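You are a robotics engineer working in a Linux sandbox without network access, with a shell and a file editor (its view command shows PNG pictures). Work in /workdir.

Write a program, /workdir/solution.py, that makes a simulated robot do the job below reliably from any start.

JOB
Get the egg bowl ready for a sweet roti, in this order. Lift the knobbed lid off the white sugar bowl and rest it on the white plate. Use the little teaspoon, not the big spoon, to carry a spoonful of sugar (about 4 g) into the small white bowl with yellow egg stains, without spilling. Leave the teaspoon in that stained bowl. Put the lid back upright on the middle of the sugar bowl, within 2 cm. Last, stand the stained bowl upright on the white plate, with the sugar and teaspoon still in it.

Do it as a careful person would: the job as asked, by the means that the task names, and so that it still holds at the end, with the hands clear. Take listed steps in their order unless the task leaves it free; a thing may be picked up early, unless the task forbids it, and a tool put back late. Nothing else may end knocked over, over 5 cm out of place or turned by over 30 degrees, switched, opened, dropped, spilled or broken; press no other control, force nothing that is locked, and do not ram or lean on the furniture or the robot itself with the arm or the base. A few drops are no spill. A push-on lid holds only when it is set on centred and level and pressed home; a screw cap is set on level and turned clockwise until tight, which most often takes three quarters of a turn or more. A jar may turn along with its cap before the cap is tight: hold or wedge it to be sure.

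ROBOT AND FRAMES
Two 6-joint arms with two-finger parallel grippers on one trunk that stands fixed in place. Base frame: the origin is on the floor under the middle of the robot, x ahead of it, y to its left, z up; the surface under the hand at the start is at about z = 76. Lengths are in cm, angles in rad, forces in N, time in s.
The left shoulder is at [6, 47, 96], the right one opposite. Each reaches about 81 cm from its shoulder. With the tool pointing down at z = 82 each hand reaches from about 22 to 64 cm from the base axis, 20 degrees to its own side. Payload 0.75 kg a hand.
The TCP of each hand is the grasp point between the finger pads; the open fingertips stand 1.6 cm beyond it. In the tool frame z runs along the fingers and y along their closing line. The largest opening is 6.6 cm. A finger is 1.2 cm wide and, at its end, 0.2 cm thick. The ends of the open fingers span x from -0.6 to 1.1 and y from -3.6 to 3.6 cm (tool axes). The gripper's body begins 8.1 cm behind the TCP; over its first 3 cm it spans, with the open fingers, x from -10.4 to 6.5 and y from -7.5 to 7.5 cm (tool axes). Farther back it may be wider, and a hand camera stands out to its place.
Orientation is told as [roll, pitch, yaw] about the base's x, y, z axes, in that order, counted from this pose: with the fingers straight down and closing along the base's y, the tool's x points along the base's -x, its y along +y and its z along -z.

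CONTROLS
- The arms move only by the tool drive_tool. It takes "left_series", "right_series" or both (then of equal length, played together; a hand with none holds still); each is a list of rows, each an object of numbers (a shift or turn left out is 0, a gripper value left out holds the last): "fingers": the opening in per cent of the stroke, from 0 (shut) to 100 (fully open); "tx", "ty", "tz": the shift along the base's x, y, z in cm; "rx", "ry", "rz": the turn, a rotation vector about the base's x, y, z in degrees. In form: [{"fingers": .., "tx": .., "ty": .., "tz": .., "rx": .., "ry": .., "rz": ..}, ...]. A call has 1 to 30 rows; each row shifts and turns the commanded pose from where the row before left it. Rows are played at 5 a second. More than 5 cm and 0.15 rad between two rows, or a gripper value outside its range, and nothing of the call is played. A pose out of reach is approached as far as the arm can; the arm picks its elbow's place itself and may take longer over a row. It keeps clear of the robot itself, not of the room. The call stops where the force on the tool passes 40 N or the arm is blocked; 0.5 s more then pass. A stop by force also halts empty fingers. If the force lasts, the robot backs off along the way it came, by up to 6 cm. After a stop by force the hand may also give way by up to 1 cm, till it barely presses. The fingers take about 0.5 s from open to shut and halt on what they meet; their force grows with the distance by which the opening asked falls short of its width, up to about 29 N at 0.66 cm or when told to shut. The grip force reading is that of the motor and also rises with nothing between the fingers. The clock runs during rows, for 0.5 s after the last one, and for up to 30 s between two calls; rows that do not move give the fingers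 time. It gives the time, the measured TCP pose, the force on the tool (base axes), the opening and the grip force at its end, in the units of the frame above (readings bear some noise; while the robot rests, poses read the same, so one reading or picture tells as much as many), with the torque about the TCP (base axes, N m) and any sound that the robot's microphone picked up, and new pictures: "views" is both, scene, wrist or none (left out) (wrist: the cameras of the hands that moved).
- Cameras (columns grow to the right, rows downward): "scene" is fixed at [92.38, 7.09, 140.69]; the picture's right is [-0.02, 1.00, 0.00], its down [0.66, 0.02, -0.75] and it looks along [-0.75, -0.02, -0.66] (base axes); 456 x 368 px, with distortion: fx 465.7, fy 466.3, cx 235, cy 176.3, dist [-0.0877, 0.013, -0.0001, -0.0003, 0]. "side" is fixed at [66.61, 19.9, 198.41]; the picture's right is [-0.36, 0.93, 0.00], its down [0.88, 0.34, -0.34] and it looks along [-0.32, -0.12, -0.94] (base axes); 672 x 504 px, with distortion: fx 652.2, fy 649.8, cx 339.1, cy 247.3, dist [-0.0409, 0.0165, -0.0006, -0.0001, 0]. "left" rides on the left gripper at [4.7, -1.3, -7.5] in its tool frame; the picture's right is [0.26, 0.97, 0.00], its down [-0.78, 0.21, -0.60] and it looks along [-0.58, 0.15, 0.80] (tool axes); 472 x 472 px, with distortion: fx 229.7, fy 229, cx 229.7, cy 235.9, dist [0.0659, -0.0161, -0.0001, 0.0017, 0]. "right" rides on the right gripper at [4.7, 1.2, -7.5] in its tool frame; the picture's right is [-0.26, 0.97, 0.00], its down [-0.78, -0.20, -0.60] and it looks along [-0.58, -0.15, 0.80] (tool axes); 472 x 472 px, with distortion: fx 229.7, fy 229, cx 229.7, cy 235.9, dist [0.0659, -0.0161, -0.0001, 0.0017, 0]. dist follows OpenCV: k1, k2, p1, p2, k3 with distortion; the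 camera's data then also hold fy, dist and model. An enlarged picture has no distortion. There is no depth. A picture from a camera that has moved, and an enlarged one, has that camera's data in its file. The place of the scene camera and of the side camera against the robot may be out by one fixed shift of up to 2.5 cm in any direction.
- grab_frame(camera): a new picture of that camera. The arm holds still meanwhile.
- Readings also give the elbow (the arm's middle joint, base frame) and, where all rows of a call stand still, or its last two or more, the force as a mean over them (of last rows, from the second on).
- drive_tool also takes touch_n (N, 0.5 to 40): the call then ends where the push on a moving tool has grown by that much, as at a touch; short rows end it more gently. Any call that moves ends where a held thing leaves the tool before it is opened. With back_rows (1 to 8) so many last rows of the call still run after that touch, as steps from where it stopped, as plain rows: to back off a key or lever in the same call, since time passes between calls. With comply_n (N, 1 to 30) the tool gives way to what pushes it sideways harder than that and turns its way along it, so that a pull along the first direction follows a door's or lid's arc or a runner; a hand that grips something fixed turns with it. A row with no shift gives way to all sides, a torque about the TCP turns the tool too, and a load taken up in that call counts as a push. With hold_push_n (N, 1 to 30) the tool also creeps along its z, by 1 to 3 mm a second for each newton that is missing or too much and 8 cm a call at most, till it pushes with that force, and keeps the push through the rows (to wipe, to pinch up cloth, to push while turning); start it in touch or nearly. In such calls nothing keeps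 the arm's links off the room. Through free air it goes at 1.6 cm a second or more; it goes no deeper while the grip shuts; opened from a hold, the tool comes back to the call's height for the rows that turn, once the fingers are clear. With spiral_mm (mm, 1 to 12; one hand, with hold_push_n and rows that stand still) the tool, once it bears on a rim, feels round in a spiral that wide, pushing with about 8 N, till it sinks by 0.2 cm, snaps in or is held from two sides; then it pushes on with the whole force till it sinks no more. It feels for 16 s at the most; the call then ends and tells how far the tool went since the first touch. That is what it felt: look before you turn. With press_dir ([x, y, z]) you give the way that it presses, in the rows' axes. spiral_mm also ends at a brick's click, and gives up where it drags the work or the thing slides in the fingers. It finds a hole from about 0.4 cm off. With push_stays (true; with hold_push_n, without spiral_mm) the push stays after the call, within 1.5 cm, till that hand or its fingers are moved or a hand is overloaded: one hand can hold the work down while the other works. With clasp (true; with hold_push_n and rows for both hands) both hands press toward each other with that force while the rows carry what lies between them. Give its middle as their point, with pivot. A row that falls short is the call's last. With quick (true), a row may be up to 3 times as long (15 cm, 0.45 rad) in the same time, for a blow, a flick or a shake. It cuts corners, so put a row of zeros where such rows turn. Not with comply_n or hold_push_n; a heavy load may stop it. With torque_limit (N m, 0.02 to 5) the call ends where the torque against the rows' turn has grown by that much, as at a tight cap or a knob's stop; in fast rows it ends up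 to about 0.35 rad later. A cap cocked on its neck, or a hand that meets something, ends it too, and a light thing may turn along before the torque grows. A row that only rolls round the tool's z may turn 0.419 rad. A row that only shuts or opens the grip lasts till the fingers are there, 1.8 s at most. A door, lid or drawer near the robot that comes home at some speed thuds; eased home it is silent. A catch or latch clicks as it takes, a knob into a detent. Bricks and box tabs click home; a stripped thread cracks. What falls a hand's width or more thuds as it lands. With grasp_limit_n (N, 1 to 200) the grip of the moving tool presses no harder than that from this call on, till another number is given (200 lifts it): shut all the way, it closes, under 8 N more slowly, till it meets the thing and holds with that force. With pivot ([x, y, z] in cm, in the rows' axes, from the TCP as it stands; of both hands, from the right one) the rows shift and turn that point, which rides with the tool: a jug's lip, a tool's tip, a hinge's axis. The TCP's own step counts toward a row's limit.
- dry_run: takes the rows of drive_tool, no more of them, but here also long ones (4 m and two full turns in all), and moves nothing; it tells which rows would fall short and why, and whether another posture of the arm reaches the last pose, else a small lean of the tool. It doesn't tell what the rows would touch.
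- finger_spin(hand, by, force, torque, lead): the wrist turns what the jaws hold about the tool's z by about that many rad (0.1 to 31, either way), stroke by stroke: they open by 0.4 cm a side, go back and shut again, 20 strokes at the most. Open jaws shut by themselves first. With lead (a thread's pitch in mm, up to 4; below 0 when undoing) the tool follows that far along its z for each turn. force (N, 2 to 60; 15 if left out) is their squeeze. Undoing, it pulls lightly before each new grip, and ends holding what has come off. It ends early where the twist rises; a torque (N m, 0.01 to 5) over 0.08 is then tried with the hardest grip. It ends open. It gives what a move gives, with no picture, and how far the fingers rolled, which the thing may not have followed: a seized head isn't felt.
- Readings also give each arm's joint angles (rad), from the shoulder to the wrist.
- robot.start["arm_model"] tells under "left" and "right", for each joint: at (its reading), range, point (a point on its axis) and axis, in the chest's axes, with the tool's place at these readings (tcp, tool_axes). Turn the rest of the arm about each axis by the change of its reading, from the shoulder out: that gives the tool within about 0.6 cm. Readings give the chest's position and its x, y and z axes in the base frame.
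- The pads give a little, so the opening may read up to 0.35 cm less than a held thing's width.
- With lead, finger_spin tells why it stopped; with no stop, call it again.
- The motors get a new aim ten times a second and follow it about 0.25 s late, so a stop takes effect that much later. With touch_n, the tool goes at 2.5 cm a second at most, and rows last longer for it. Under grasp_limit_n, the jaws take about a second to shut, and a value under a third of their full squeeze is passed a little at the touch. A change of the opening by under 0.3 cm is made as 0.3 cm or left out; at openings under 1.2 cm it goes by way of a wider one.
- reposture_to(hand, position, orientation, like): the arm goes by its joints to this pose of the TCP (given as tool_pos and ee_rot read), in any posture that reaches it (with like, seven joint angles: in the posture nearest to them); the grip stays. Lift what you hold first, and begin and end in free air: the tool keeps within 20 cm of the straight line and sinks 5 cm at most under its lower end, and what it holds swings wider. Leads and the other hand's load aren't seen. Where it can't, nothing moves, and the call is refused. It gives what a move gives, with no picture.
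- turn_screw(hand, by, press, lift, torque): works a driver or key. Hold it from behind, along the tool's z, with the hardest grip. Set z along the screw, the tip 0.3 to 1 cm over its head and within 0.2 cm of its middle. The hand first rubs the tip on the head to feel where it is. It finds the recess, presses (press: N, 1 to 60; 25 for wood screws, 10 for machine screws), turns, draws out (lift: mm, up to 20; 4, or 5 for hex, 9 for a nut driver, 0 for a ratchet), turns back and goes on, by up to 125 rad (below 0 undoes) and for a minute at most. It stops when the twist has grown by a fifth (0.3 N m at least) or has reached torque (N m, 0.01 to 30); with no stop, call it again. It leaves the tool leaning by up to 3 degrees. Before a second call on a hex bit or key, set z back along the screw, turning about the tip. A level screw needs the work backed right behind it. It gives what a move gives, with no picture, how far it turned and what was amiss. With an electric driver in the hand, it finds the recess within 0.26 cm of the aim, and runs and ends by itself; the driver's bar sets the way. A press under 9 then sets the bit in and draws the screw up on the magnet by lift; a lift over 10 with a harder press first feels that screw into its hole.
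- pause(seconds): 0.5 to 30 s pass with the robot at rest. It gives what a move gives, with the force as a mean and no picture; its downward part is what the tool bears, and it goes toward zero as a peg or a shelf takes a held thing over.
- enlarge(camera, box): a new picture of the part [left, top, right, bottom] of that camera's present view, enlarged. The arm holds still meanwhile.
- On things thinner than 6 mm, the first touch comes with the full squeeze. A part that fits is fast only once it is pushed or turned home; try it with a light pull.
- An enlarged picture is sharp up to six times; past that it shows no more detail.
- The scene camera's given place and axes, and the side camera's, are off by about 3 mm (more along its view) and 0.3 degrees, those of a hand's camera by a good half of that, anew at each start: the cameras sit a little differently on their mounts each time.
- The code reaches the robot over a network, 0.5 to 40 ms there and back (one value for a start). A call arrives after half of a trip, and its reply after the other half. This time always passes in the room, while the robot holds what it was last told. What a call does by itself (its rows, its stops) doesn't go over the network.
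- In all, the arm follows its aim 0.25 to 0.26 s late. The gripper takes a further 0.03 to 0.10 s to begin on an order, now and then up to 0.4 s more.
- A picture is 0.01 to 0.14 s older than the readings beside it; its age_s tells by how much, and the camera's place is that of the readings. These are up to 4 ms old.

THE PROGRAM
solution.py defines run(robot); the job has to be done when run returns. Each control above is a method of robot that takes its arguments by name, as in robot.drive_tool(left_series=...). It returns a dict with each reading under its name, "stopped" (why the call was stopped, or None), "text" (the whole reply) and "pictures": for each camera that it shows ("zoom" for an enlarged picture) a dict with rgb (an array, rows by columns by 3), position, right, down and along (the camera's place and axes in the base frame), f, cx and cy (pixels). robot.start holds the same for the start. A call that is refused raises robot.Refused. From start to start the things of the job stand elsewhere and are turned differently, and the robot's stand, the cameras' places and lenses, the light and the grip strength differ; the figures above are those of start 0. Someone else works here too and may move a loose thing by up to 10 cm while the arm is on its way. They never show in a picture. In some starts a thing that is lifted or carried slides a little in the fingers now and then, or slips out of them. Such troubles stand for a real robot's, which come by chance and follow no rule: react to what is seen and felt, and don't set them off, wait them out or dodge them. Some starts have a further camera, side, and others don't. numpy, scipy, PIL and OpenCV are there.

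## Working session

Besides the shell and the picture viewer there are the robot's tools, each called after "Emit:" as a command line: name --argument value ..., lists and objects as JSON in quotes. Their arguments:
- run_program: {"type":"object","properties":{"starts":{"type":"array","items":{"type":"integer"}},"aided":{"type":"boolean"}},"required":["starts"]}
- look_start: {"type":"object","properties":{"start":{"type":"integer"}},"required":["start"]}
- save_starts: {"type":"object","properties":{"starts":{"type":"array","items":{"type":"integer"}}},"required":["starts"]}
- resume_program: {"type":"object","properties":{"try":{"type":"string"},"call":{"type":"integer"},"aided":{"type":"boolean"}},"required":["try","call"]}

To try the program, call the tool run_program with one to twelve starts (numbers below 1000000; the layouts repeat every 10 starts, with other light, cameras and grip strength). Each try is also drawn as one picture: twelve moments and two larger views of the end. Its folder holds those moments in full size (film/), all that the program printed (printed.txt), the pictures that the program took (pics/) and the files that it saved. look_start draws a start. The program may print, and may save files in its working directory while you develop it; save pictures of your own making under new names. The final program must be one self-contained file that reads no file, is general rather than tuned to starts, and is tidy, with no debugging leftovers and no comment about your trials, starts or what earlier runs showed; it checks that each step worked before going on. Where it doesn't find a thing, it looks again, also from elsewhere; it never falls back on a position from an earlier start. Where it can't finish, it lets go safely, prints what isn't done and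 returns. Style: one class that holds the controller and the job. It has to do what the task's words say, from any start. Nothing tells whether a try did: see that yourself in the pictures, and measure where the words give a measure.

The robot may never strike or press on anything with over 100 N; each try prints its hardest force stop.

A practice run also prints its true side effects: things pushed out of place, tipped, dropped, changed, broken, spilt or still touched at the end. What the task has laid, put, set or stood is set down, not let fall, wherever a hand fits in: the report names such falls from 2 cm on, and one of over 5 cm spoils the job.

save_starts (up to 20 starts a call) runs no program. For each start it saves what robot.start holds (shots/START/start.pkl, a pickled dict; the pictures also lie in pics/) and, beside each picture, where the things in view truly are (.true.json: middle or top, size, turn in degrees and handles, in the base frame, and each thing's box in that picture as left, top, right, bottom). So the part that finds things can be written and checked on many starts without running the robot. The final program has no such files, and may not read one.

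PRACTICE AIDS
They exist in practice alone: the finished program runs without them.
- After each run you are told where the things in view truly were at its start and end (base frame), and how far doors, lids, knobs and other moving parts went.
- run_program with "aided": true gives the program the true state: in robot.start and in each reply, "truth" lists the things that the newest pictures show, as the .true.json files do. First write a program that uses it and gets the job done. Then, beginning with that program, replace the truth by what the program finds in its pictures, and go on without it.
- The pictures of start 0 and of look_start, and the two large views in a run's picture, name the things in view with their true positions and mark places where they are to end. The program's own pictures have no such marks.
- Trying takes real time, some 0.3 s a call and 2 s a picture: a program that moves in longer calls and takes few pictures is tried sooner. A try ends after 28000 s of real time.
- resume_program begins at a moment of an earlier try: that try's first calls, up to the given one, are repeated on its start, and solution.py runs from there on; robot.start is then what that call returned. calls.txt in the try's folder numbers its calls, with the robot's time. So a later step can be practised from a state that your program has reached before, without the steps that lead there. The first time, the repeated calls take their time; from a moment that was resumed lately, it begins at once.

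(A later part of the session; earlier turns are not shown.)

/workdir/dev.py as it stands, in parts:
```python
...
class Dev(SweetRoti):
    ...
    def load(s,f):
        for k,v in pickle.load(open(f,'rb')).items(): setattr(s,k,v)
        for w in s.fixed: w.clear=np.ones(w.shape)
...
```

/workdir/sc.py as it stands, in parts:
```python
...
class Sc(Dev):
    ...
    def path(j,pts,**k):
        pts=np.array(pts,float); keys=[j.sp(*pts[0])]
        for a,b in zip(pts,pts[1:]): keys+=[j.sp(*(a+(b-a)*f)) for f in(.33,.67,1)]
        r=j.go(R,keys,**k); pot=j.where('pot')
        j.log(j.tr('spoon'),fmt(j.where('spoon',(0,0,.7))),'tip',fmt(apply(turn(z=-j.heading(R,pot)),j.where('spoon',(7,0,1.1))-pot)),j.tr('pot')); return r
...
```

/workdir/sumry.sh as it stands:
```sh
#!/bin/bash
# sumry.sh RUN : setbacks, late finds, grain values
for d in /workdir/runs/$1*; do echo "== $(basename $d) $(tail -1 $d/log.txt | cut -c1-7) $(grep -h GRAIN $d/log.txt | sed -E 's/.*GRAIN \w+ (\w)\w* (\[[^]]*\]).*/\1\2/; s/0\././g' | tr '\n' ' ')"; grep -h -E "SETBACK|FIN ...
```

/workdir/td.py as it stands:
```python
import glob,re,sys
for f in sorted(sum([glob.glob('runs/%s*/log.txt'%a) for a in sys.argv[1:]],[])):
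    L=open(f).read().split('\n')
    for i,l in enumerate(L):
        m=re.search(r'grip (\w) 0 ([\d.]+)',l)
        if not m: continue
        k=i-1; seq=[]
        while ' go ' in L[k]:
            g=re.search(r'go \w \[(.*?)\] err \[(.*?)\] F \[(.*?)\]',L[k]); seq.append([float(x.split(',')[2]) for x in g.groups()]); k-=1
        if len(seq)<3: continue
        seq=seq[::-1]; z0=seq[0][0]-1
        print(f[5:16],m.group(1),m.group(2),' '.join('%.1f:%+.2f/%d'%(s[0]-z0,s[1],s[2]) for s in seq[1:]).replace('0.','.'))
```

Emit:
run_program --starts '[84,64,85,86,87,88,89,90]' --aided true

```text
start 84: the program ran to its end; ended at 295 s after 196 calls; force stops 0; side effects: none; picture: runs/037_start84/film.png
truly, at the start (base frame, cm): sugar bowl lid middle [43.0, -20.0, 83.6], turned 90.0 degrees; used plate middle [35.1, 12.2, 77.0], turned -92.0 degrees; teaspoon middle [34.7, -15.9, 76.7], turned -94.0 degrees; sugar bowl middle [43.0, -20.0, 79.2], turned 90.0 degrees; small white bowl middle [49.0, -6.9, 79.1], turned 90.0 degrees; eggshell chip middle [52.0, 1.6, 76.2], turned 90.0 degrees; steel spoon middle [55.4, -13.8, 76.7], turned 27.0 degrees; big-blistered roti middle [62.3, -38.2, 80.4]
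truly, at the end (base frame, cm): sugar bowl lid middle [43.0, -20.0, 83.6], turned 89.0 degrees; used plate middle [35.1, 12.2, 77.0], turned -92.0 degrees; teaspoon middle [38.3, 13.4, 81.4], turned -164.0 degrees; sugar bowl middle [43.0, -20.0, 79.2], turned 90.0 degrees; small white bowl middle [35.3, 12.3, 79.7], turned 148.0 degrees; dough ball middle [39.0, 61.2, 78.1]; dough ball middle [39.2, 52.6, 78.1]; dough tray middle [43.5, 53.0, 76.9], turned 92.0 degrees; dough ball middle [39.5, 44.1, 78.1]; dough ball middle [47.4, 61.6, 78.1]; dough ball middle [47.6, 53.0, 78.1]; gas knob middle [29.3, -54.3, 66.0], turned to 0.0 degrees (shut 0.0, open 150.0); dough ball middle [47.9, 44.5, 78.1]; big-blistered roti middle [62.3, -38.2, 80.4]
truly, parts that move: gas knob turns from 0 (shut) to 150 (open) degrees: 0 at the start, 0 to 0 on the way, 0 at the end

start 64: the program ran to its end; ended at 347 s after 242 calls; force stops 0; side effects: none; picture: runs/037_start64/film.png
truly, at the start (base frame, cm): sugar bowl lid middle [43.0, -20.0, 83.6], turned 90.0 degrees; used plate middle [35.1, 12.2, 77.0], turned -92.0 degrees; teaspoon middle [34.7, -15.9, 76.7], turned -94.0 degrees; sugar bowl middle [43.0, -20.0, 79.2], turned 90.0 degrees; small white bowl middle [49.0, -6.9, 79.1], turned 90.0 degrees; eggshell chip middle [52.0, 1.6, 76.2], turned 90.0 degrees; steel spoon middle [55.4, -13.8, 76.7], turned 27.0 degrees
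truly, at the end (base frame, cm): sugar bowl lid middle [43.0, -20.1, 83.6], turned 86.0 degrees; used plate middle [35.1, 12.2, 77.0], turned -92.0 degrees; teaspoon middle [38.3, 10.5, 81.5], turned 137.0 degrees; sugar bowl middle [43.0, -20.0, 79.2], turned 90.0 degrees; small white bowl middle [35.2, 12.5, 79.7], turned 147.0 degrees; dough ball middle [38.9, 61.2, 78.1]; dough ball middle [39.2, 52.6, 78.1]; dough tray middle [43.5, 53.0, 76.9], turned 92.0 degrees; dough ball middle [39.5, 44.2, 78.1]; dough ball middle [47.4, 61.6, 78.1]; dough ball middle [47.6, 53.0, 78.1]; gas knob middle [29.3, -54.2, 66.0], turned to 0.0 degrees (shut 0.0, open 150.0); dough ball middle [47.9, 44.5, 78.1]; big-blistered roti middle [62.3, -38.2, 80.4]
truly, parts that move: gas knob turns from 0 (shut) to 150 (open) degrees: 0 at the start, 0 to 0 on the way, 0 at the end

start 85: the program ran to its end; ended at 285 s after 190 calls; force stops 0; side effects: none; picture: runs/037_start85/film.png
truly, at the start (base frame, cm): sugar bowl lid middle [43.0, -10.0, 83.6], turned 90.0 degrees; used plate middle [39.5, 32.4, 77.0], turned -36.0 degrees; teaspoon middle [33.3, 8.3, 76.7], turned 85.0 degrees; sugar bowl middle [43.0, -10.0, 79.2], turned 90.0 degrees; small white bowl middle [49.0, 3.1, 79.1], turned 90.0 degrees; steel spoon middle [55.4, -3.8, 76.7], turned 27.0 degrees; eggshell chip middle [52.0, 11.6, 76.2], turned 90.0 degrees; big-blistered roti middle [62.3, -28.2, 80.4]; square steel pan middle [66.0, 12.4, 81.0], turned 56.0 degrees
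truly, at the end (base frame, cm): sugar bowl lid middle [43.1, -10.1, 83.6], turned 91.0 degrees; used plate middle [39.5, 32.4, 77.0], turned -36.0 degrees; teaspoon middle [42.4, 30.8, 81.4], turned 143.0 degrees; sugar bowl middle [43.0, -10.0, 79.2], turned 90.0 degrees; small white bowl middle [39.7, 32.4, 79.7], turned 113.0 degrees; dough ball middle [39.5, 54.2, 78.1]; gas knob middle [29.3, -44.2, 66.0], turned to 0.0 degrees (shut 0.0, open 150.0); dough ball middle [47.9, 54.5, 78.1]; dough ball middle [39.2, 62.6, 78.1]; dough tray middle [43.5, 63.0, 76.9], turned 92.0 degrees; dough ball middle [47.6, 63.0, 78.1]; dough ball middle [38.9, 71.2, 78.1]; dark-freckled roti middle [61.8, -44.7, 80.3]; big-blistered roti middle [62.3, -28.2, 80.4]
truly, parts that move: gas knob turns from 0 (shut) to 150 (open) degrees: 0 at the start, 0 to 0 on the way, 0 at the end

start 86: the program ran to its end; ended at 272 s after 180 calls; force stops 0; side effects: none; picture: runs/037_start86/film.png
truly, at the start (base frame, cm): sugar bowl lid middle [43.0, -15.0, 83.6], turned 90.0 degrees; used plate middle [41.3, 22.6, 77.0], turned 150.0 degrees; teaspoon middle [32.3, -0.3, 76.7], turned 86.0 degrees; sugar bowl middle [43.0, -15.0, 79.2], turned 90.0 degrees; small white bowl middle [49.0, -1.9, 79.1], turned 90.0 degrees; eggshell chip middle [52.0, 6.6, 76.2], turned 90.0 degrees; steel spoon middle [55.4, -8.8, 76.7], turned 27.0 degrees; square steel pan middle [66.0, 7.4, 81.0], turned 56.0 degrees; dough ball middle [39.5, 49.1, 78.1]; big-blistered roti middle [62.3, -33.2, 80.4]
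truly, at the end (base frame, cm): sugar bowl lid middle [43.1, -15.1, 83.6], turned 91.0 degrees; used plate middle [41.3, 22.6, 77.0], turned 150.0 degrees; teaspoon middle [44.0, 19.5, 81.5], turned 124.0 degrees; sugar bowl middle [43.0, -15.0, 79.2], turned 90.0 degrees; small white bowl middle [41.6, 22.3, 79.7], turned 104.0 degrees; dough ball middle [39.5, 49.1, 78.1]; dough ball middle [39.2, 57.6, 78.1]; dough ball middle [47.9, 49.5, 78.1]; dough tray middle [43.5, 58.0, 76.9], turned 92.0 degrees; gas knob middle [29.3, -49.3, 66.0], turned to 0.0 degrees (shut 0.0, open 150.0); dough ball middle [47.6, 58.0, 78.1]; dough ball middle [39.0, 66.2, 78.1]; big-blistered roti middle [62.3, -33.2, 80.4]; dough ball middle [47.4, 66.6, 78.1]; dark-freckled roti middle [61.7, -49.7, 80.3]
truly, parts that move: gas knob turns from 0 (shut) to 150 (open) degrees: 0 at the start, 0 to 0 on the way, 0 at the end

start 87: the program ran to its end; ended at 303 s after 206 calls; force stops 0; side effects: none; picture: runs/037_start87/film.png
truly, at the start (base frame, cm): sugar bowl lid middle [43.0, -15.0, 83.6], turned 90.0 degrees; used plate middle [40.0, 20.4, 77.0], turned -175.0 degrees; teaspoon middle [33.2, -2.1, 76.7], turned 125.0 degrees; sugar bowl middle [43.0, -15.0, 79.2], turned 90.0 degrees; small white bowl middle [49.0, -1.9, 79.1], turned 90.0 degrees; steel spoon middle [55.4, -8.8, 76.7], turned 27.0 degrees; eggshell chip middle [52.0, 6.6, 76.2], turned 90.0 degrees; big-blistered roti middle [62.3, -33.2, 80.4]; square steel pan middle [66.0, 7.4, 81.0], turned 56.0 degrees
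truly, at the end (base frame, cm): sugar bowl lid middle [43.1, -15.2, 83.6], turned 85.0 degrees; used plate middle [40.0, 20.4, 77.0], turned -175.0 degrees; teaspoon middle [41.9, 17.4, 81.4], turned 122.0 degrees; sugar bowl middle [43.1, -15.1, 79.2], turned 89.0 degrees; small white bowl middle [40.3, 20.1, 79.7], turned 101.0 degrees; dough ball middle [39.5, 49.1, 78.1]; dough ball middle [39.2, 57.6, 78.1]; dough ball middle [47.9, 49.5, 78.1]; dough tray middle [43.5, 58.0, 76.9], turned 92.0 degrees; gas knob middle [29.3, -49.3, 66.0], turned to 0.0 degrees (shut 0.0, open 150.0); dough ball middle [47.6, 58.0, 78.1]; dough ball middle [39.0, 66.2, 78.1]; big-blistered roti middle [62.3, -33.2, 80.4]; dough ball middle [47.4, 66.6, 78.1]; dark-freckled roti middle [61.7, -49.7, 80.3]
truly, parts that move: gas knob turns from 0 (shut) to 150 (open) degrees: 0 at the start, 0 to 0 on the way, 0 at the end

start 88: the program ran to its end; ended at 257 s after 173 calls; force stops 0; side effects: none; picture: runs/037_start88/film.png
truly, at the start (base frame, cm): sugar bowl lid middle [43.0, -15.0, 83.6], turned 90.0 degrees; used plate middle [40.7, 16.3, 77.0], turned -5.0 degrees; teaspoon middle [32.2, -8.3, 76.7], turned -60.0 degrees; sugar bowl middle [43.0, -15.0, 79.2], turned 90.0 degrees; small white bowl middle [49.0, -1.9, 79.1], turned 90.0 degrees; eggshell chip middle [52.0, 6.6, 76.2], turned 90.0 degrees; steel spoon middle [55.4, -8.8, 76.7], turned 27.0 degrees; big-blistered roti middle [62.3, -33.2, 80.4]; square steel pan middle [66.0, 7.4, 81.0], turned 56.0 degrees; dough ball middle [39.5, 49.1, 78.1]
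truly, at the end (base frame, cm): sugar bowl lid middle [43.1, -15.0, 83.6], turned 88.0 degrees; used plate middle [40.7, 16.3, 77.0], turned -5.0 degrees; teaspoon middle [42.9, 13.2, 81.4], turned 117.0 degrees; sugar bowl middle [43.0, -14.9, 79.2], turned 90.0 degrees; small white bowl middle [41.2, 16.2, 79.7], turned 94.0 degrees; dough ball middle [39.5, 49.1, 78.1]; dough ball middle [39.2, 57.6, 78.1]; dough ball middle [47.9, 49.5, 78.1]; dough tray middle [43.5, 58.0, 76.9], turned 92.0 degrees; gas knob middle [29.3, -49.3, 66.0], turned to 0.0 degrees (shut 0.0, open 150.0); dough ball middle [47.6, 58.0, 78.1]; dough ball middle [39.0, 66.2, 78.1]; dough ball middle [47.4, 66.6, 78.1]; big-blistered roti middle [62.3, -33.2, 80.4]; dark-freckled roti middle [61.7, -49.7, 80.3]
truly, parts that move: gas knob turns from 0 (shut) to 150 (open) degrees: 0 at the start, 0 to 0 on the way, 0 at the end

start 89: the program ran to its end; ended at 311 s after 212 calls; force stops 0; side effects: none; picture: runs/037_start89/film.png
truly, at the start (base frame, cm): sugar bowl lid middle [43.0, -15.0, 83.6], turned 90.0 degrees; used plate middle [36.8, 21.5, 77.0], turned -95.0 degrees; teaspoon middle [33.6, -1.9, 76.7], turned 121.0 degrees; sugar bowl middle [43.0, -15.0, 79.2], turned 90.0 degrees; small white bowl middle [49.0, -1.9, 79.1], turned 90.0 degrees; eggshell chip middle [52.0, 6.6, 76.2], turned 90.0 degrees; steel spoon middle [55.4, -8.8, 76.7], turned 27.0 degrees; square steel pan middle [66.0, 7.4, 81.0], turned 56.0 degrees; big-blistered roti middle [62.3, -33.2, 80.4]
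truly, at the end (base frame, cm): sugar bowl lid middle [43.1, -15.0, 83.6], turned 86.0 degrees; used plate middle [36.8, 21.5, 77.0], turned -95.0 degrees; teaspoon middle [39.4, 19.1, 81.4], turned 129.0 degrees; sugar bowl middle [43.0, -15.0, 79.2], turned 90.0 degrees; small white bowl middle [36.9, 21.4, 79.7], turned 99.0 degrees; dough ball middle [39.5, 49.1, 78.1]; dough ball middle [39.2, 57.6, 78.1]; dough ball middle [47.9, 49.5, 78.1]; dough tray middle [43.5, 58.0, 76.9], turned 92.0 degrees; dough ball middle [47.6, 58.0, 78.1]; gas knob middle [29.3, -49.3, 66.0], turned to 0.0 degrees (shut 0.0, open 150.0); dough ball middle [39.0, 66.2, 78.1]; dough ball middle [47.4, 66.6, 78.1]; big-blistered roti middle [62.3, -33.2, 80.4]; dark-freckled roti middle [61.7, -49.7, 80.3]
truly, parts that move: gas knob turns from 0 (shut) to 150 (open) degrees: 0 at the start, 0 to 0 on the way, 0 at the end

start 90: the program ran to its end; ended at 334 s after 207 calls; force stops 0; side effects: none; picture: runs/037_start90/film.png
truly, at the start (base frame, cm): sugar bowl lid middle [43.0, -15.0, 83.6], turned 90.0 degrees; used plate middle [38.9, 25.7, 77.0], turned 125.0 degrees; teaspoon middle [35.0, 0.5, 76.7], turned 59.0 degrees; sugar bowl middle [43.0, -15.0, 79.2], turned 90.0 degrees; small white bowl middle [49.0, -1.9, 79.1], turned 90.0 degrees; eggshell chip middle [52.0, 6.6, 76.2], turned 90.0 degrees; dough ball middle [39.5, 49.1, 78.1]; square steel pan middle [66.0, 7.4, 81.0], turned 56.0 degrees; dough ball middle [47.9, 49.5, 78.1]; steel spoon middle [55.4, -8.8, 76.7], turned 27.0 degrees; big-blistered roti middle [62.3, -33.2, 80.4]; dough ball middle [39.2, 57.6, 78.1]
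truly, at the end (base frame, cm): sugar bowl lid middle [43.1, -15.0, 83.6], turned 88.0 degrees; used plate middle [38.9, 25.7, 77.0], turned 125.0 degrees; teaspoon middle [41.8, 23.9, 81.4], turned 139.0 degrees; sugar bowl middle [43.0, -15.0, 79.2], turned 90.0 degrees; small white bowl middle [39.1, 25.6, 79.7], turned 107.0 degrees; dough ball middle [39.5, 49.1, 78.1]; dough ball middle [39.2, 57.6, 78.1]; dough ball middle [47.9, 49.5, 78.1]; dough tray middle [43.5, 58.0, 76.9], turned 92.0 degrees; gas knob middle [29.3, -49.3, 66.0], turned to 0.0 degrees (shut 0.0, open 150.0); dough ball middle [47.6, 58.0, 78.1]; dough ball middle [39.0, 66.2, 78.1]; big-blistered roti middle [62.3, -33.2, 80.4]; dough ball middle [47.4, 66.6, 78.1]; dark-freckled roti middle [61.7, -49.7, 80.3]
truly, parts that move: gas knob turns from 0 (shut) to 150 (open) degrees: 0 at the start, 0 to 0 on the way, 0 at the end
```

```bash
cd /workdir && ./sumry.sh 037; python3 td.py 037; rm NOSIDE; cp core.py core_v7.py; cat > solution.py <<'E'
import sys; sys.path.insert(0,'/workdir')
from dev import *
class Halt(BaseException): pass
class Weigh(Dev):
    def pour(s): raise Halt
def run(robot):
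    try: Weigh(robot).run()
    except Halt: pass
E
```

```text
== 037_start64  346.1  p[.014] s[.124] s[.136] b[.016] 
 24.6 FIND 13 scene lid True .33/1.0 .68/1.0 .29/1.0 .82/1.0 [42.7,-18.9,81.8] pot
 150.6 SETBACK scoop the right arm was stopped: stopped in row 7 (right hand): the held thing left the tool; the commanded pose is
 160.2 FIND 40 scene spoon True .67/1.0 .76/1.0 .32/1.0 .27/1.0 [35.0,-5.5,76.0] None
== 037_start84  293.4  p[.006] s[.092] s[.098] b[.01] 
 24.5 FIND 13 scene lid True .57/1.0 .55/1.0 .33/1.0 .31/1.0 .72/1.0 [42.9,-21.1,81.8] pot
== 037_start85  284.8  p[.014] s[.121] s[.119] b[.009] 
== 037_start86  270.6  p[.016] s[.096] s[.112] b[.004] 
 169.2 FIND 45 scene spoon True .37/1.0 .50/1.0 .24/1.0 .32/1.0 .58/1.0 [51.3,-6.1,80.4] bowl
== 037_start87  302.2  p[.016] s[.124] s[.144] b[.027] 
== 037_start88  256.4  p[.012] s[.089] s[.093] b[.003] 
== 037_start89  309.4  p[.015] s[.111] s[.119] b[.005] 
== 037_start90  332.7  p[.013] s[.082] s[.089] b[.012] 
 106.5 FIND 29 scene spoon True .58/1.0 .57/1.0 .60/0.2 .46/0.5 [34.5,-8.4,76.0] None
 126.0 SETBACK pick the teaspoon is not where it was
 284.8 FIND 65 scene lid True .33/1.0 .56/1.0 .15/1.0 .67/0.9 [43.3,-14.6,81.8] pot
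037_start64 r 0.55 .5:+.05/4 .3:+.11/5 .1:+.01/3 -.1:+.03/5 -.3:+.21/9 -.6:+.45/14 -.1:-.05/-4
037_start64 r 0.65 .5:+.16/8 .3:-.05/6 .1:+.04/8 -.1:+.06/5 -.3:+.29/7 -.6:+.50/13 .0:+.03/-10
037_start64 r 0.65 .6:+.15/8 .4:+.12/5 .1:+.11/6 -.1:+.09/10 -.3:+.33/12 -.5:+.54/14 .0:+.11/-12
037_start84 r 0.49 .5:+.03/3 .3:+.01/8 .1:+.21/6 -.1:+.46/11 .4:-.03/-4
037_start84 r 0.65 .5:-.09/5 .3:+.08/9 .1:+.26/10 .3:+.02/-3
037_start85 r 0.66 .5:+.13/5 .3:-.14/3 .1:+.01/8 -.1:+.34/7 .3:+.02/-10
037_start86 r 0.64 .5:+.04/6 .3:+.08/6 .1:+.23/8 -.1:+.47/10 .3:+.07/-11
037_start87 r 0.53 .6:+.06/5 .4:+.10/4 .1:-.00/4 -.1:+.21/8 -.3:+.41/10 .1:-.04/-3
037_start87 r 0.64 .6:-.07/9 .3:+.14/5 .1:-.11/8 -.1:-.03/8 -.3:+.15/12 -.5:+.38/13 -.1:+.11/-13
037_start88 r 0.66 .6:-.09/5 .3:-.03/5 .1:+.14/-6 -.1:+.35/9 .3:-.08/5
037_start89 r 0.51 .5:+.20/5 .3:+.09/6 .1:+.32/9 -.1:+.56/12 .5:+.10/-2
037_start89 r 0.66 .6:+.10/5 .3:+.05/5 .1:+.29/11 -.1:+.43/6 -.3:+.62/11 .4:+.14/-11
037_start90 r 0.64 .6:-.06/6 .4:+.08/8 .1:+.03/5 -.1:+.21/8 -.3:+.34/17 .0:+.11/-2
```

Emit:
run_program --starts '[91,92,93,94,95,96,98,60]' --aided true

```text
start 91: the program ran to its end; ended at 141 s after 92 calls; force stops 0; side effects: teaspoon is still touched; something was spilt; picture: runs/038_start91/film.png
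truly, at the start (base frame, cm): sugar bowl lid middle [48.0, -10.0, 83.6], turned 90.0 degrees; used plate middle [45.2, 27.2, 77.0], turned 10.0 degrees; teaspoon middle [38.1, -0.5, 76.7], turned 75.0 degrees; sugar bowl middle [48.0, -10.0, 79.2], turned 90.0 degrees; small white bowl middle [54.0, 3.1, 79.1], turned 90.0 degrees; eggshell chip middle [57.0, 11.6, 76.2], turned 90.0 degrees; dark-freckled roti middle [66.7, -44.7, 80.3]
truly, at the end (base frame, cm): sugar bowl lid middle [45.3, 27.1, 78.4], turned 117.0 degrees; used plate middle [45.2, 27.2, 77.0], turned 10.0 degrees; teaspoon middle [44.1, -13.2, 83.8], turned 40.0 degrees; sugar bowl middle [48.0, -10.0, 79.2], turned 90.0 degrees; small white bowl middle [54.0, 3.1, 79.1], turned 90.0 degrees; steel spoon middle [60.4, -3.8, 76.7], turned 27.0 degrees; big-blistered roti middle [67.3, -28.2, 80.4]; eggshell chip middle [57.0, 11.6, 76.2], turned 90.0 degrees; dough ball middle [44.5, 54.1, 78.1]; gas knob middle [34.3, -44.3, 66.0], turned to 0.0 degrees (shut 0.0, open 150.0); dark-freckled roti middle [66.7, -44.7, 80.3]; dough ball middle [44.2, 62.6, 78.1]; fried dough scrap middle [81.6, -13.1, 79.8], turned 90.0 degrees; square steel pan middle [71.0, 12.4, 81.0], turned 56.0 degrees; dough ball middle [52.9, 54.5, 78.1]; dough tray middle [48.5, 63.0, 76.9], turned 92.0 degrees
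truly, parts that move: gas knob turns from 0 (shut) to 150 (open) degrees: 0 at the start, 0 to 0 on the way, 0 at the end

start 92: the program ran to its end; ended at 203 s after 134 calls; force stops 0; side effects: spilled 4 ml or g; teaspoon is still touched; something was spilt; picture: runs/038_start92/film.png
truly, at the start (base frame, cm): sugar bowl lid middle [43.0, -15.0, 83.6], turned 90.0 degrees; used plate middle [36.1, 25.2, 77.0], turned -77.0 degrees; teaspoon middle [33.5, -11.4, 76.7], turned 86.0 degrees; sugar bowl middle [43.0, -15.0, 79.2], turned 90.0 degrees; small white bowl middle [49.0, -1.9, 79.1], turned 90.0 degrees; eggshell chip middle [52.0, 6.6, 76.2], turned 90.0 degrees; steel spoon middle [55.4, -8.8, 76.7], turned 27.0 degrees; square steel pan middle [66.0, 7.4, 81.0], turned 56.0 degrees
truly, at the end (base frame, cm): sugar bowl lid middle [36.3, 24.9, 78.4], turned 113.0 degrees; used plate middle [36.1, 25.2, 77.0], turned -77.0 degrees; teaspoon middle [38.7, -17.1, 84.1], turned 29.0 degrees; sugar bowl middle [43.0, -15.0, 79.2], turned 90.0 degrees; small white bowl middle [49.0, -1.9, 79.1], turned 90.0 degrees; steel spoon middle [55.4, -8.8, 76.7], turned 27.0 degrees; big-blistered roti middle [62.3, -33.2, 80.4]; dough ball middle [39.5, 49.1, 78.1]; eggshell chip middle [52.0, 6.6, 76.2], turned 90.0 degrees; dough ball middle [47.9, 49.5, 78.1]; gas knob middle [29.3, -49.3, 66.0], turned to 0.0 degrees (shut 0.0, open 150.0); dough tray middle [43.5, 58.0, 76.9], turned 92.0 degrees; dark-freckled roti middle [61.7, -49.7, 80.3]; square steel pan middle [66.0, 7.4, 81.0], turned 56.0 degrees; fried dough scrap middle [76.6, -18.1, 79.8], turned 90.0 degrees; large square roti middle [79.0, -29.6,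 80.3]
truly, parts that move: gas knob turns from 0 (shut) to 150 (open) degrees: 0 at the start, 0 to 0 on the way, 0 at the end

start 93: the program ran to its end; ended at 206 s after 135 calls; force stops 0; side effects: none; picture: runs/038_start93/film.png
truly, at the start (base frame, cm): sugar bowl lid middle [43.0, -15.0, 83.6], turned 90.0 degrees; used plate middle [41.7, 22.0, 77.0], turned 166.0 degrees; teaspoon middle [32.7, -1.9, 76.7], turned -124.0 degrees; sugar bowl middle [43.0, -15.0, 79.2], turned 90.0 degrees; small white bowl middle [49.0, -1.9, 79.1], turned 90.0 degrees; eggshell chip middle [52.0, 6.6, 76.2], turned 90.0 degrees; steel spoon middle [55.4, -8.8, 76.7], turned 27.0 degrees; big-blistered roti middle [62.3, -33.2, 80.4]; square steel pan middle [66.0, 7.4, 81.0], turned 56.0 degrees; dark-freckled roti middle [61.7, -49.7, 80.3]
truly, at the end (base frame, cm): sugar bowl lid middle [41.8, 21.9, 78.4], turned 114.0 degrees; used plate middle [41.7, 22.0, 77.0], turned 166.0 degrees; teaspoon middle [36.1, -8.3, 76.7], turned 40.0 degrees; sugar bowl middle [43.0, -15.0, 79.2], turned 90.0 degrees; small white bowl middle [49.0, -1.9, 79.1], turned 90.0 degrees; dough ball middle [39.5, 49.1, 78.1]; dough ball middle [39.2, 57.6, 78.1]; dough ball middle [47.9, 49.5, 78.1]; dough tray middle [43.5, 58.0, 76.9], turned 92.0 degrees; gas knob middle [29.3, -49.3, 66.0], turned to 0.0 degrees (shut 0.0, open 150.0); dough ball middle [47.6, 58.0, 78.1]; big-blistered roti middle [62.3, -33.2, 80.4]
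truly, parts that move: gas knob turns from 0 (shut) to 150 (open) degrees: 0 at the start, 0 to 0 on the way, 0 at the end

start 94: the program ran to its end; ended at 166 s after 109 calls; force stops 0; side effects: spilled 3 ml or g; teaspoon is still touched; something was spilt; picture: runs/038_start94/film.png
truly, at the start (base frame, cm): sugar bowl lid middle [43.0, -20.0, 83.6], turned 90.0 degrees; used plate middle [35.1, 12.2, 77.0], turned -92.0 degrees; teaspoon middle [34.7, -15.9, 76.7], turned -94.0 degrees; sugar bowl middle [43.0, -20.0, 79.2], turned 90.0 degrees; small white bowl middle [49.0, -6.9, 79.1], turned 90.0 degrees; steel spoon middle [55.4, -13.8, 76.7], turned 27.0 degrees; eggshell chip middle [52.0, 1.6, 76.2], turned 90.0 degrees; big-blistered roti middle [62.3, -38.2, 80.4]; square steel pan middle [66.0, 2.4, 81.0], turned 56.0 degrees; fried dough scrap middle [76.6, -23.1, 79.8], turned 90.0 degrees
truly, at the end (base frame, cm): sugar bowl lid middle [35.1, 12.3, 78.4], turned 116.0 degrees; used plate middle [35.1, 12.2, 77.0], turned -92.0 degrees; teaspoon middle [39.3, -23.1, 83.9], turned 37.0 degrees; sugar bowl middle [42.9, -20.1, 79.2], turned 90.0 degrees; small white bowl middle [49.0, -6.9, 79.1], turned 90.0 degrees; steel spoon middle [55.4, -13.8, 76.7], turned 27.0 degrees; big-blistered roti middle [62.3, -38.2, 80.4]; eggshell chip middle [52.0, 1.6, 76.2], turned 90.0 degrees; dough ball middle [39.2, 52.6, 78.1]; gas knob middle [29.3, -54.3, 66.0], turned to 0.0 degrees (shut 0.0, open 150.0); dough tray middle [43.5, 53.0, 76.9], turned 92.0 degrees; dough ball middle [39.5, 44.1, 78.1]; dough ball middle [47.4, 61.6, 78.1]; dough ball middle [47.6, 53.0, 78.1]; dark-freckled roti middle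 [61.7, -54.7, 80.3]; fried dough scrap middle [76.6, -23.1, 79.8], turned 90.0 degrees
truly, parts that move: gas knob turns from 0 (shut) to 150 (open) degrees: 0 at the start, 0 to 0 on the way, 0 at the end

start 95: the program ran to its end; ended at 125 s after 86 calls; force stops 0; side effects: spilled 3 ml or g; teaspoon is still touched; something was spilt; picture: runs/038_start95/film.png
truly, at the start (base frame, cm): sugar bowl lid middle [43.0, -10.0, 83.6], turned 90.0 degrees; used plate middle [39.5, 32.4, 77.0], turned -36.0 degrees; teaspoon middle [33.3, 8.3, 76.7], turned 85.0 degrees; sugar bowl middle [43.0, -10.0, 79.2], turned 90.0 degrees; small white bowl middle [49.0, 3.1, 79.1], turned 90.0 degrees; steel spoon middle [55.4, -3.8, 76.7], turned 27.0 degrees; eggshell chip middle [52.0, 11.6, 76.2], turned 90.0 degrees; big-blistered roti middle [62.3, -28.2, 80.4]; square steel pan middle [66.0, 12.4, 81.0], turned 56.0 degrees
truly, at the end (base frame, cm): sugar bowl lid middle [39.8, 32.3, 78.4], turned 123.0 degrees; used plate middle [39.5, 32.4, 77.0], turned -36.0 degrees; teaspoon middle [39.8, -13.4, 84.3], turned 48.0 degrees; sugar bowl middle [43.0, -10.0, 79.2], turned 90.0 degrees; small white bowl middle [49.0, 3.1, 79.1], turned 90.0 degrees; steel spoon middle [55.4, -3.8, 76.7], turned 27.0 degrees; big-blistered roti middle [62.3, -28.2, 80.4]; eggshell chip middle [52.0, 11.6, 76.2], turned 90.0 degrees; dough ball middle [39.5, 54.1, 78.1]; gas knob middle [29.3, -44.3, 66.0], turned to 0.0 degrees (shut 0.0, open 150.0); dough ball middle [47.9, 54.5, 78.1]; dough ball middle [39.2, 62.6, 78.1]; dark-freckled roti middle [61.7, -44.7, 80.3]; fried dough scrap middle [76.6, -13.1, 79.8], turned 90.0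 degrees; dough tray middle [43.5, 63.0, 76.9], turned 92.0 degrees; square steel pan middle [66.0, 12.4, 81.0], turned 56.0 degrees
truly, parts that move: gas knob turns from 0 (shut) to 150 (open) degrees: 0 at the start, 0 to 0 on the way, 0 at the end

start 96: the program ran to its end; ended at 126 s after 89 calls; force stops 0; side effects: spilled 4 ml or g; teaspoon is still touched; something was spilt; picture: runs/038_start96/film.png
truly, at the start (base frame, cm): sugar bowl lid middle [43.0, -15.0, 83.6], turned 90.0 degrees; used plate middle [41.3, 22.6, 77.0], turned 150.0 degrees; teaspoon middle [32.3, -0.3, 76.7], turned 86.0 degrees; sugar bowl middle [43.0, -15.0, 79.2], turned 90.0 degrees; small white bowl middle [49.0, -1.9, 79.1], turned 90.0 degrees; steel spoon middle [55.4, -8.8, 76.7], turned 27.0 degrees; big-blistered roti middle [62.3, -33.2, 80.4]; eggshell chip middle [52.0, 6.6, 76.2], turned 90.0 degrees; dark-freckled roti middle [61.8, -49.7, 80.3]; square steel pan middle [66.0, 7.4, 81.0], turned 56.0 degrees; fried dough scrap middle [76.6, -18.1, 79.8], turned 90.0 degrees
truly, at the end (base frame, cm): sugar bowl lid middle [41.5, 22.5, 78.4], turned 115.0 degrees; used plate middle [41.3, 22.6, 77.0], turned 150.0 degrees; teaspoon middle [39.4, -18.2, 84.1], turned 40.0 degrees; sugar bowl middle [43.0, -15.0, 79.2], turned 90.0 degrees; small white bowl middle [49.0, -1.9, 79.1], turned 90.0 degrees; steel spoon middle [55.4, -8.8, 76.7], turned 27.0 degrees; big-blistered roti middle [62.3, -33.2, 80.4]; dough ball middle [39.5, 49.2, 78.1]; eggshell chip middle [52.0, 6.6, 76.2], turned 90.0 degrees; dough ball middle [47.9, 49.5, 78.1]; gas knob middle [29.3, -49.2, 66.0], turned to 0.0 degrees (shut 0.0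, open 150.0); dough tray middle [43.5, 58.0, 76.9], turned 92.0 degrees; dark-freckled roti middle [61.8, -49.7, 80.3]; fried dough scrap middle [76.6, -18.1, 79.8], turned 90.0 degrees; square steel pan middle [66.0, 7.4, 81.0], turned 56.0 degrees; large square roti middle [79.0, -29.6, 80.3]
truly, parts that move: gas knob turns from 0 (shut) to 150 (open) degrees: 0 at the start, 0 to 0 on the way, 0 at the end

start 98: the program ran to its end; ended at 165 s after 108 calls; force stops 0; side effects: spilled 4 ml or g; teaspoon is still touched; something was spilt; picture: runs/038_start98/film.png
truly, at the start (base frame, cm): sugar bowl lid middle [43.0, -15.0, 83.6], turned 90.0 degrees; used plate middle [40.7, 16.3, 77.0], turned -5.0 degrees; teaspoon middle [32.2, -8.3, 76.7], turned -60.0 degrees; sugar bowl middle [43.0, -15.0, 79.2], turned 90.0 degrees; small white bowl middle [49.0, -1.9, 79.1], turned 90.0 degrees; big-blistered roti middle [62.3, -33.2, 80.4]; eggshell chip middle [52.0, 6.6, 76.2], turned 90.0 degrees; steel spoon middle [55.4, -8.8, 76.7], turned 27.0 degrees; square steel pan middle [66.0, 7.4, 81.0], turned 56.0 degrees; dark-freckled roti middle [61.7, -49.7, 80.3]; fried dough scrap middle [76.6, -18.1, 79.8], turned 90.0 degrees; large square roti middle [79.0, -29.6, 80.3]
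truly, at the end (base frame, cm): sugar bowl lid middle [41.0, 16.2, 78.4], turned 107.0 degrees; used plate middle [40.7, 16.3, 77.0], turned -5.0 degrees; teaspoon middle [39.4, -18.5, 84.2], turned 39.0 degrees; sugar bowl middle [43.0, -15.0, 79.2], turned 90.0 degrees; small white bowl middle [49.0, -1.9, 79.1], turned 90.0 degrees; steel spoon middle [55.4, -8.8, 76.7], turned 27.0 degrees; big-blistered roti middle [62.3, -33.2, 80.4]; dough ball middle [39.5, 49.1, 78.1]; eggshell chip middle [52.0, 6.6, 76.2], turned 90.0 degrees; dough ball middle [39.2, 57.6, 78.1]; gas knob middle [29.3, -49.3, 66.0], turned to 0.0 degrees (shut 0.0, open 150.0); dough ball middle [47.9, 49.5, 78.1]; dough tray middle [43.5, 58.0, 76.9], turned 92.0 degrees; dark-freckled roti middle [61.7, -49.7, 80.3]; fried dough scrap middle [76.6, -18.1, 79.8], turned 90.0 degrees; square steel pan middle [66.0, 7.4, 81.0], turned 56.0 degrees
truly, parts that move: gas knob turns from 0 (shut) to 150 (open) degrees: 0 at the start, 0 to 0 on the way, 0 at the end

start 60: the program ran to its end; ended at 178 s after 123 calls; force stops 0; side effects: teaspoon is still touched; something was spilt; picture: runs/038_start60/film.png
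truly, at the start (base frame, cm): sugar bowl lid middle [43.0, -15.0, 83.6], turned 90.0 degrees; used plate middle [38.9, 25.7, 77.0], turned 125.0 degrees; teaspoon middle [35.0, 0.5, 76.7], turned 59.0 degrees; sugar bowl middle [43.0, -15.0, 79.2], turned 90.0 degrees; small white bowl middle [49.0, -1.9, 79.1], turned 90.0 degrees; eggshell chip middle [52.0, 6.6, 76.2], turned 90.0 degrees; steel spoon middle [55.4, -8.8, 76.7], turned 27.0 degrees; square steel pan middle [66.0, 7.4, 81.0], turned 56.0 degrees; big-blistered roti middle [62.3, -33.2, 80.4]
truly, at the end (base frame, cm): sugar bowl lid middle [39.1, 25.6, 78.4], turned 122.0 degrees; used plate middle [38.9, 25.7, 77.0], turned 125.0 degrees; teaspoon middle [39.1, -18.1, 83.8], turned 41.0 degrees; sugar bowl middle [43.0, -15.0, 79.2], turned 90.0 degrees; small white bowl middle [49.0, -1.9, 79.1], turned 90.0 degrees; steel spoon middle [55.4, -8.8, 76.7], turned 27.0 degrees; big-blistered roti middle [62.3, -33.2, 80.4]; dough ball middle [39.5, 49.1, 78.1]; eggshell chip middle [52.0, 6.6, 76.2], turned 90.0 degrees; dough ball middle [47.9, 49.5, 78.1]; gas knob middle [29.3, -49.3, 66.0], turned to 0.0 degrees (shut 0.0, open 150.0); dough tray middle [43.5, 58.0, 76.9], turned 92.0 degrees; dough ball middle [47.6, 58.0, 78.1]; dark-freckled roti middle [61.7, -49.7, 80.3]; fried dough scrap middle [76.6, -18.1, 79.8], turned 90.0 degrees; square steel pan middle [66.0, 7.4, 81.0], turned 56.0 degrees
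truly, parts that move: gas knob turns from 0 (shut) to 150 (open) degrees: 0 at the start, 0 to 0 on the way, 0 at the end
```

```bash
cd /workdir && ./sumry.sh 038; python3 - <<'E'
import pickle,glob,cv2,numpy as np
rows=[]
for d in sorted(glob.glob('runs/038*')):
    fs=sorted(glob.glob(d+'/load*.pkl'))
    if not fs: continue
    L=pickle.load(open(fs[-1],'rb'))
    for lab,cam,P,f,c,im in L[-2:]:
        im=cv2.resize(im[...,::-1],(380,380)); cv2.putText(im,d[-7:]+cam,(5,20),0,.7,(0,0,255),2); rows.append(im)
while len(rows)%4: rows.append(rows[0]*0)
cv2.imwrite('/tmp/m.jpg',np.vstack([np.hstack(rows[i:i+4]) for i in range(0,len(rows),4)]))
E
for s in 91 60 92 96; do echo == $s; sed -n '/> scoop/,$p' runs/038_start$s/log.txt | cut -c1-210 | sed -E 's/lid\[[^]]*\]//; s/plate\[[^]]*\]//; s/bowl\[[^]]*\]//' | tail -14; done
```

```text
== 038_start60  176.5  p[.014,.018] s[.136,.121] 
 104.0 SETBACK take_spoon the right arm was stopped: stopped in row 12 (right hand): the held thing left the tool; the commanded p
== 038_start91  139.3  p[.006,.022] s[.102,.126] 
== 038_start92  201.6  p[.007,.02] s[.081,.122] 
 87.6 FIND 31 scene spoon True .68/1.0 .67/1.0 .67/1.0 .28/1.0 [37.3,-2.8,76.0] None
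 87.6 SETBACK pick the teaspoon is not where it was
== 038_start93  205.6  
 77.4 FIND 30 scene spoon True .59/1.0 .49/1.0 .39/1.0 .16/1.0 [34.4,-11.9,76.0] None
 92.0 SETBACK pick the teaspoon is not where it was
 174.0 SETBACK scoop the right arm does not reach
 176.6 SETBACK scoop the right arm does not reach
 179.1 SETBACK scoop the right arm does not reach
 181.6 SETBACK scoop the right arm does not reach
== 038_start94  164.8  p[.007,.012] s[.084,.115] 
== 038_start95  124.5  p[.016] s[.134,.147] 
== 038_start96  125.5  p[.016,.013] s[.101,.11] 
== 038_start98  164.2  p[.017] s[.107,.123] 
== 91
 106.0   obs 35 scene bowl 0.77/136 plate 0.96/46 -lid 0.32/17 pot 0.83/156 spoon 0.62/43 st 0.9 n1 |   spoon[0.3,0.1,-0.0]t1/1 pot[0.4,-0.0,0.0]  r-1
 110.0   go r [40.8,-16.2,94.3] err [-0.16,-0.13,0.21] F [1.0,0.0,-9.0] w 0.66 dt 4 IN[-1.8,0.3,3.2]
 110.0   obs 36 right -plate 0.97/12 pot 0.59/115 st 1.0 n1 |   spoon[0.4,0.0,0.0]t20/23 pot[0.4,-0.0,0.0]  r0
 113.9   go r [42.9,-14.2,91.2] err [-0.15,-0.05,0.07] F [-13.0,-13.0,-4.0] w 0.66 dt 4 IN[-1.9,0.2,3.2]
 113.9   obs 37 right pot 0.56/36 st 0.8 n1 |   spoon[0.4,-0.1,-0.1]t35/38 pot[0.4,-0.0,0.0]  r-1
 113.9   obs 38 scene bowl 0.78/136 plate 0.87/71 lid 0.71/125 pot 0.79/156 spoon 0.67/130 st 1.2 n1 |   spoon[0.3,-0.1,-0.0]t37/38 pot[0.4,-0.0,0.0]  r-2
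 113.9   obs 39 side bowl 0.83/55 pot 0.76/179 spoon 0.42/71 st 0.9 n1 |   spoon[0.3,-0.1,-0.1]t37/38 pot[0.4,-0.0,0.0]  r-2
 113.9   GRAIN pot pot [0.006,0.022] ['scene', 'side']
 122.6   go r [44.8,-13.8,88.8] err [-0.01,0.01,-0.09] F [-20.0,-18.0,-4.0] w 0.66 dt 9 IN[-1.8,0.2,3.1]
 139.3   go r [41.8,-15.4,85.0] err [0.04,-0.01,0.02] F [10.0,11.0,-6.0] w 0.63 dt 17 IN[-1.2,0.2,3.1]
 139.3   obs 40 right bowl 0.69/18 -plate 0.40/58 lid 0.62/67 pot 0.74/53 st 0.9 n2 |   spoon[0.6,0.1,0.3]t3/3 pot[0.4,-0.0,0.0]  r0
 139.3   obs 41 scene bowl 0.80/136 plate 0.93/72 lid 0.72/114 pot 0.80/155 spoon 0.61/101 st 1.2 n1 |   spoon[0.5,0.1,0.1]t0/3 pot[0.4,-0.0,0.0]  r0
 139.3   obs 42 side bowl 0.90/60 pot 0.75/208 spoon 0.56/92 st 1.0 n1 |   spoon[0.4,0.0,0.1]t1/3 pot[0.4,-0.0,0.0]  r0
 139.3   GRAIN pot spoon [0.102,0.126] ['scene', 'side']
== 60
 148.0   obs 42 scene bowl 0.97/77 pot 0.84/187 spoon 0.73/93 st 0.9 n1 |   spoon[0.4,0.5,-0.0]t1/1 pot[0.5,0.3,0.0]  r-1
 151.8   go r [36.2,-21.2,94.1] err [-0.04,0.02,-0.1] F [10.0,9.0,-4.0] w 0.64 dt 4 IN[-1.2,-0.0,2.9]
 151.8   obs 43 right pot 0.59/112 st 0.6 n1 |   spoon[0.5,0.5,-0.0]t20/20 pot[0.5,0.3,0.0]  r0
 155.4   go r [38.5,-19.4,91.0] err [-0.05,0.03,0.07] F [-12.0,-10.0,-2.0] w 0.64 dt 4 IN[-1.4,-0.2,2.8]
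 155.4   obs 44 right pot 0.53/37 st 0.9 n1 |   spoon[0.5,0.5,-0.2]t35/34 pot[0.5,0.3,0.0]  r0
 155.4   obs 45 scene bowl 0.96/53 pot 0.79/187 spoon 0.60/85 st 0.8 n1 |   spoon[0.5,0.4,-0.2]t35/34 pot[0.5,0.3,0.0]  r0
 155.4   obs 46 side bowl 0.95/81 pot 0.72/178 spoon 0.57/76 st 1.4 n1 |   spoon[0.5,0.4,-0.1]t34/34 pot[0.5,0.3,0.0]  r-1
 155.4   GRAIN pot pot [0.014,0.018] ['scene', 'side']
 161.6   go r [39.6,-18.0,88.6] err [0.03,-0.05,0.12] F [-12.0,-10.0,-1.0] w 0.64 dt 6 IN[-1.4,0.1,2.9]
 176.5   go r [37.1,-20.0,85.0] err [-0.17,0.01,-0.14] F [9.0,9.0,-9.0] w 0.64 dt 15 IN[-1.3,0.0,2.7]
 176.5   obs 47 right -bowl 0.63/12 -lid 0.58/15 pot 0.66/55 st 1.3 n2 |   spoon[0.6,0.5,0.3]t3/2 pot[0.5,0.3,0.0]  r0
 176.5   obs 48 scene bowl 0.98/62 pot 0.84/185 spoon 0.57/95 st 0.7 n1 |   spoon[0.6,0.4,0.1]t2/2 pot[0.5,0.3,0.0]  r0
 176.5   obs 49 side bowl 0.95/92 pot 0.75/178 spoon 0.44/93 st 1.6 n1 |   spoon[0.6,0.5,0.1]t4/2 pot[0.4,0.3,0.0]  r1
 176.5   GRAIN pot spoon [0.136,0.121] ['scene', 'side']
== 92
 167.5   obs 46 scene bowl 0.83/133 pot 0.84/130 spoon 0.86/98 st 1.2 n1 |   spoon[0.2,0.1,-0.1]t16/13 pot[0.2,0.1,0.0]  r-16
 172.0   go r [34.3,-19.2,94.3] err [0.04,-0.03,-0.15] F [10.0,12.0,-3.0] w 0.64 dt 4 IN[-1.8,0.0,3.2]
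 172.0   obs 47 right -bowl 0.47/42 plate 0.77/16 pot 0.71/109 st 0.4 n1 |   spoon[0.2,0.1,-0.1]t20/20 pot[0.2,0.1,0.0]  r-2
 175.7   go r [36.4,-16.4,91.2] err [-0.09,0.06,0.09] F [-11.0,-12.0,-2.0] w 0.64 dt 4 IN[-1.9,-0.0,3.2]
 175.7   obs 48 right pot 0.60/33 st 0.5 n1 |   spoon[0.2,0.1,-0.1]t36/36 pot[0.1,0.1,0.0]  r-7
 175.7   obs 49 scene bowl 0.90/95 pot 0.79/131 spoon 0.74/117 st 1.1 n1 |   spoon[0.2,0.1,-0.0]t36/36 pot[0.1,0.1,0.0]  r-9
 175.7   obs 50 side bowl 0.97/43 pot 0.70/215 spoon 0.42/73 st 0.6 n1 |   spoon[0.2,0.1,-0.0]t36/36 pot[0.1,0.1,0.0]  r-8
 175.7   GRAIN pot pot [0.007,0.02] ['scene', 'side']
 184.4   go r [41.5,-19.7,88.8] err [0.1,-0.04,0.07] F [-17.0,-14.0,-2.0] w 0.64 dt 9 IN[-1.9,0.2,3.1]
 201.6   go r [35.7,-19.0,85.0] err [-0.02,-0.04,-0.12] F [9.0,9.0,-9.0] w 0.64 dt 17 IN[-1.9,-0.2,3.1]
 201.6   obs 51 right bowl 0.72/34 plate 0.58/24 pot 0.78/51 st 1.5 n1 |   spoon[0.2,0.1,-0.1]t3/3 pot[0.1,0.1,0.0]  r-1
 201.6   obs 52 scene bowl 0.89/118 pot 0.75/131 spoon 0.67/125 st 0.8 n1 |   spoon[0.2,0.0,0.0]t3/3 pot[0.2,0.1,0.0]  r-1
 201.6   obs 53 side bowl 0.97/46 pot 0.71/215 spoon 0.47/94 st 0.8 n1 |   spoon[0.2,0.1,0.0]t3/3 pot[0.2,0.1,0.0]  r-1
 201.6   GRAIN pot spoon [0.081,0.122] ['scene', 'side']
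== 96
  95.8   obs 33 scene bowl 0.91/114 pot 0.88/155 spoon 0.80/65 st 0.9 n1 |   spoon[-0.2,-0.3,-0.1]t1/1 pot[-0.1,-0.2,0.0]  r-1
 100.3   go r [35.8,-21.7,94.4] err [-0.21,-0.14,-0.02] F [11.0,10.0,-3.0] w 0.66 dt 4 IN[-2.4,0.1,3.3]
 100.3   obs 34 right -plate 1.00/3 pot 0.62/123 st 0.7 n1 |   spoon[-0.1,-0.3,-0.1]t20/20 pot[-0.0,-0.2,0.0]  r0
 103.7   go r [38.1,-19.8,91.2] err [0.02,0.03,0.11] F [-11.0,-9.0,-1.0] w 0.66 dt 3 IN[-2.1,0.2,3.3]
 103.7   obs 35 right pot 0.54/57 st 0.7 n1 |   spoon[-0.1,-0.3,-0.0]t35/35 pot[-0.1,-0.2,0.0]  r0
 103.7   obs 36 scene bowl 0.94/86 pot 0.81/155 spoon 0.62/94 st 0.8 n1 |   spoon[-0.1,-0.3,-0.1]t35/35 pot[-0.1,-0.2,0.0]  r0
 103.7   obs 37 side bowl 0.95/30 pot 0.65/211 spoon 0.64/85 st 1.6 n1 |   spoon[-0.0,-0.2,-0.2]t33/35 pot[-0.1,-0.2,0.0]  r-1
 103.7   GRAIN pot pot [0.016,0.013] ['scene', 'side']
 110.8   go r [39.2,-18.4,88.9] err [0.05,0.14,-0.03] F [-14.0,-12.0,-1.0] w 0.66 dt 7 IN[-2.1,0.3,3.2]
 125.5   go r [36.6,-20.8,85.4] err [-0.07,-0.02,-0.02] F [8.0,10.0,-8.0] w 0.66 dt 15 IN[-2.0,0.1,3.6]
 125.5   obs 38 right -bowl 0.71/12 -plate 0.49/31 lid 0.62/28 pot 0.73/54 st 1.4 n1 |   spoon[-0.1,-0.3,-0.1]t2/3 pot[-0.1,-0.2,0.0]  r0
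 125.5   obs 39 scene bowl 0.91/114 pot 0.84/155 spoon 0.51/101 st 0.3 n1 |   spoon[-0.1,-0.3,-0.1]t2/3 pot[-0.1,-0.2,0.0]  r0
 125.5   obs 40 side bowl 0.97/39 pot 0.67/211 spoon 0.50/96 st 0.7 n1 |   spoon[-0.1,-0.3,-0.1]t2/3 pot[-0.1,-0.2,0.0]  r0
 125.5   GRAIN pot spoon [0.101,0.11] ['scene', 'side']
```

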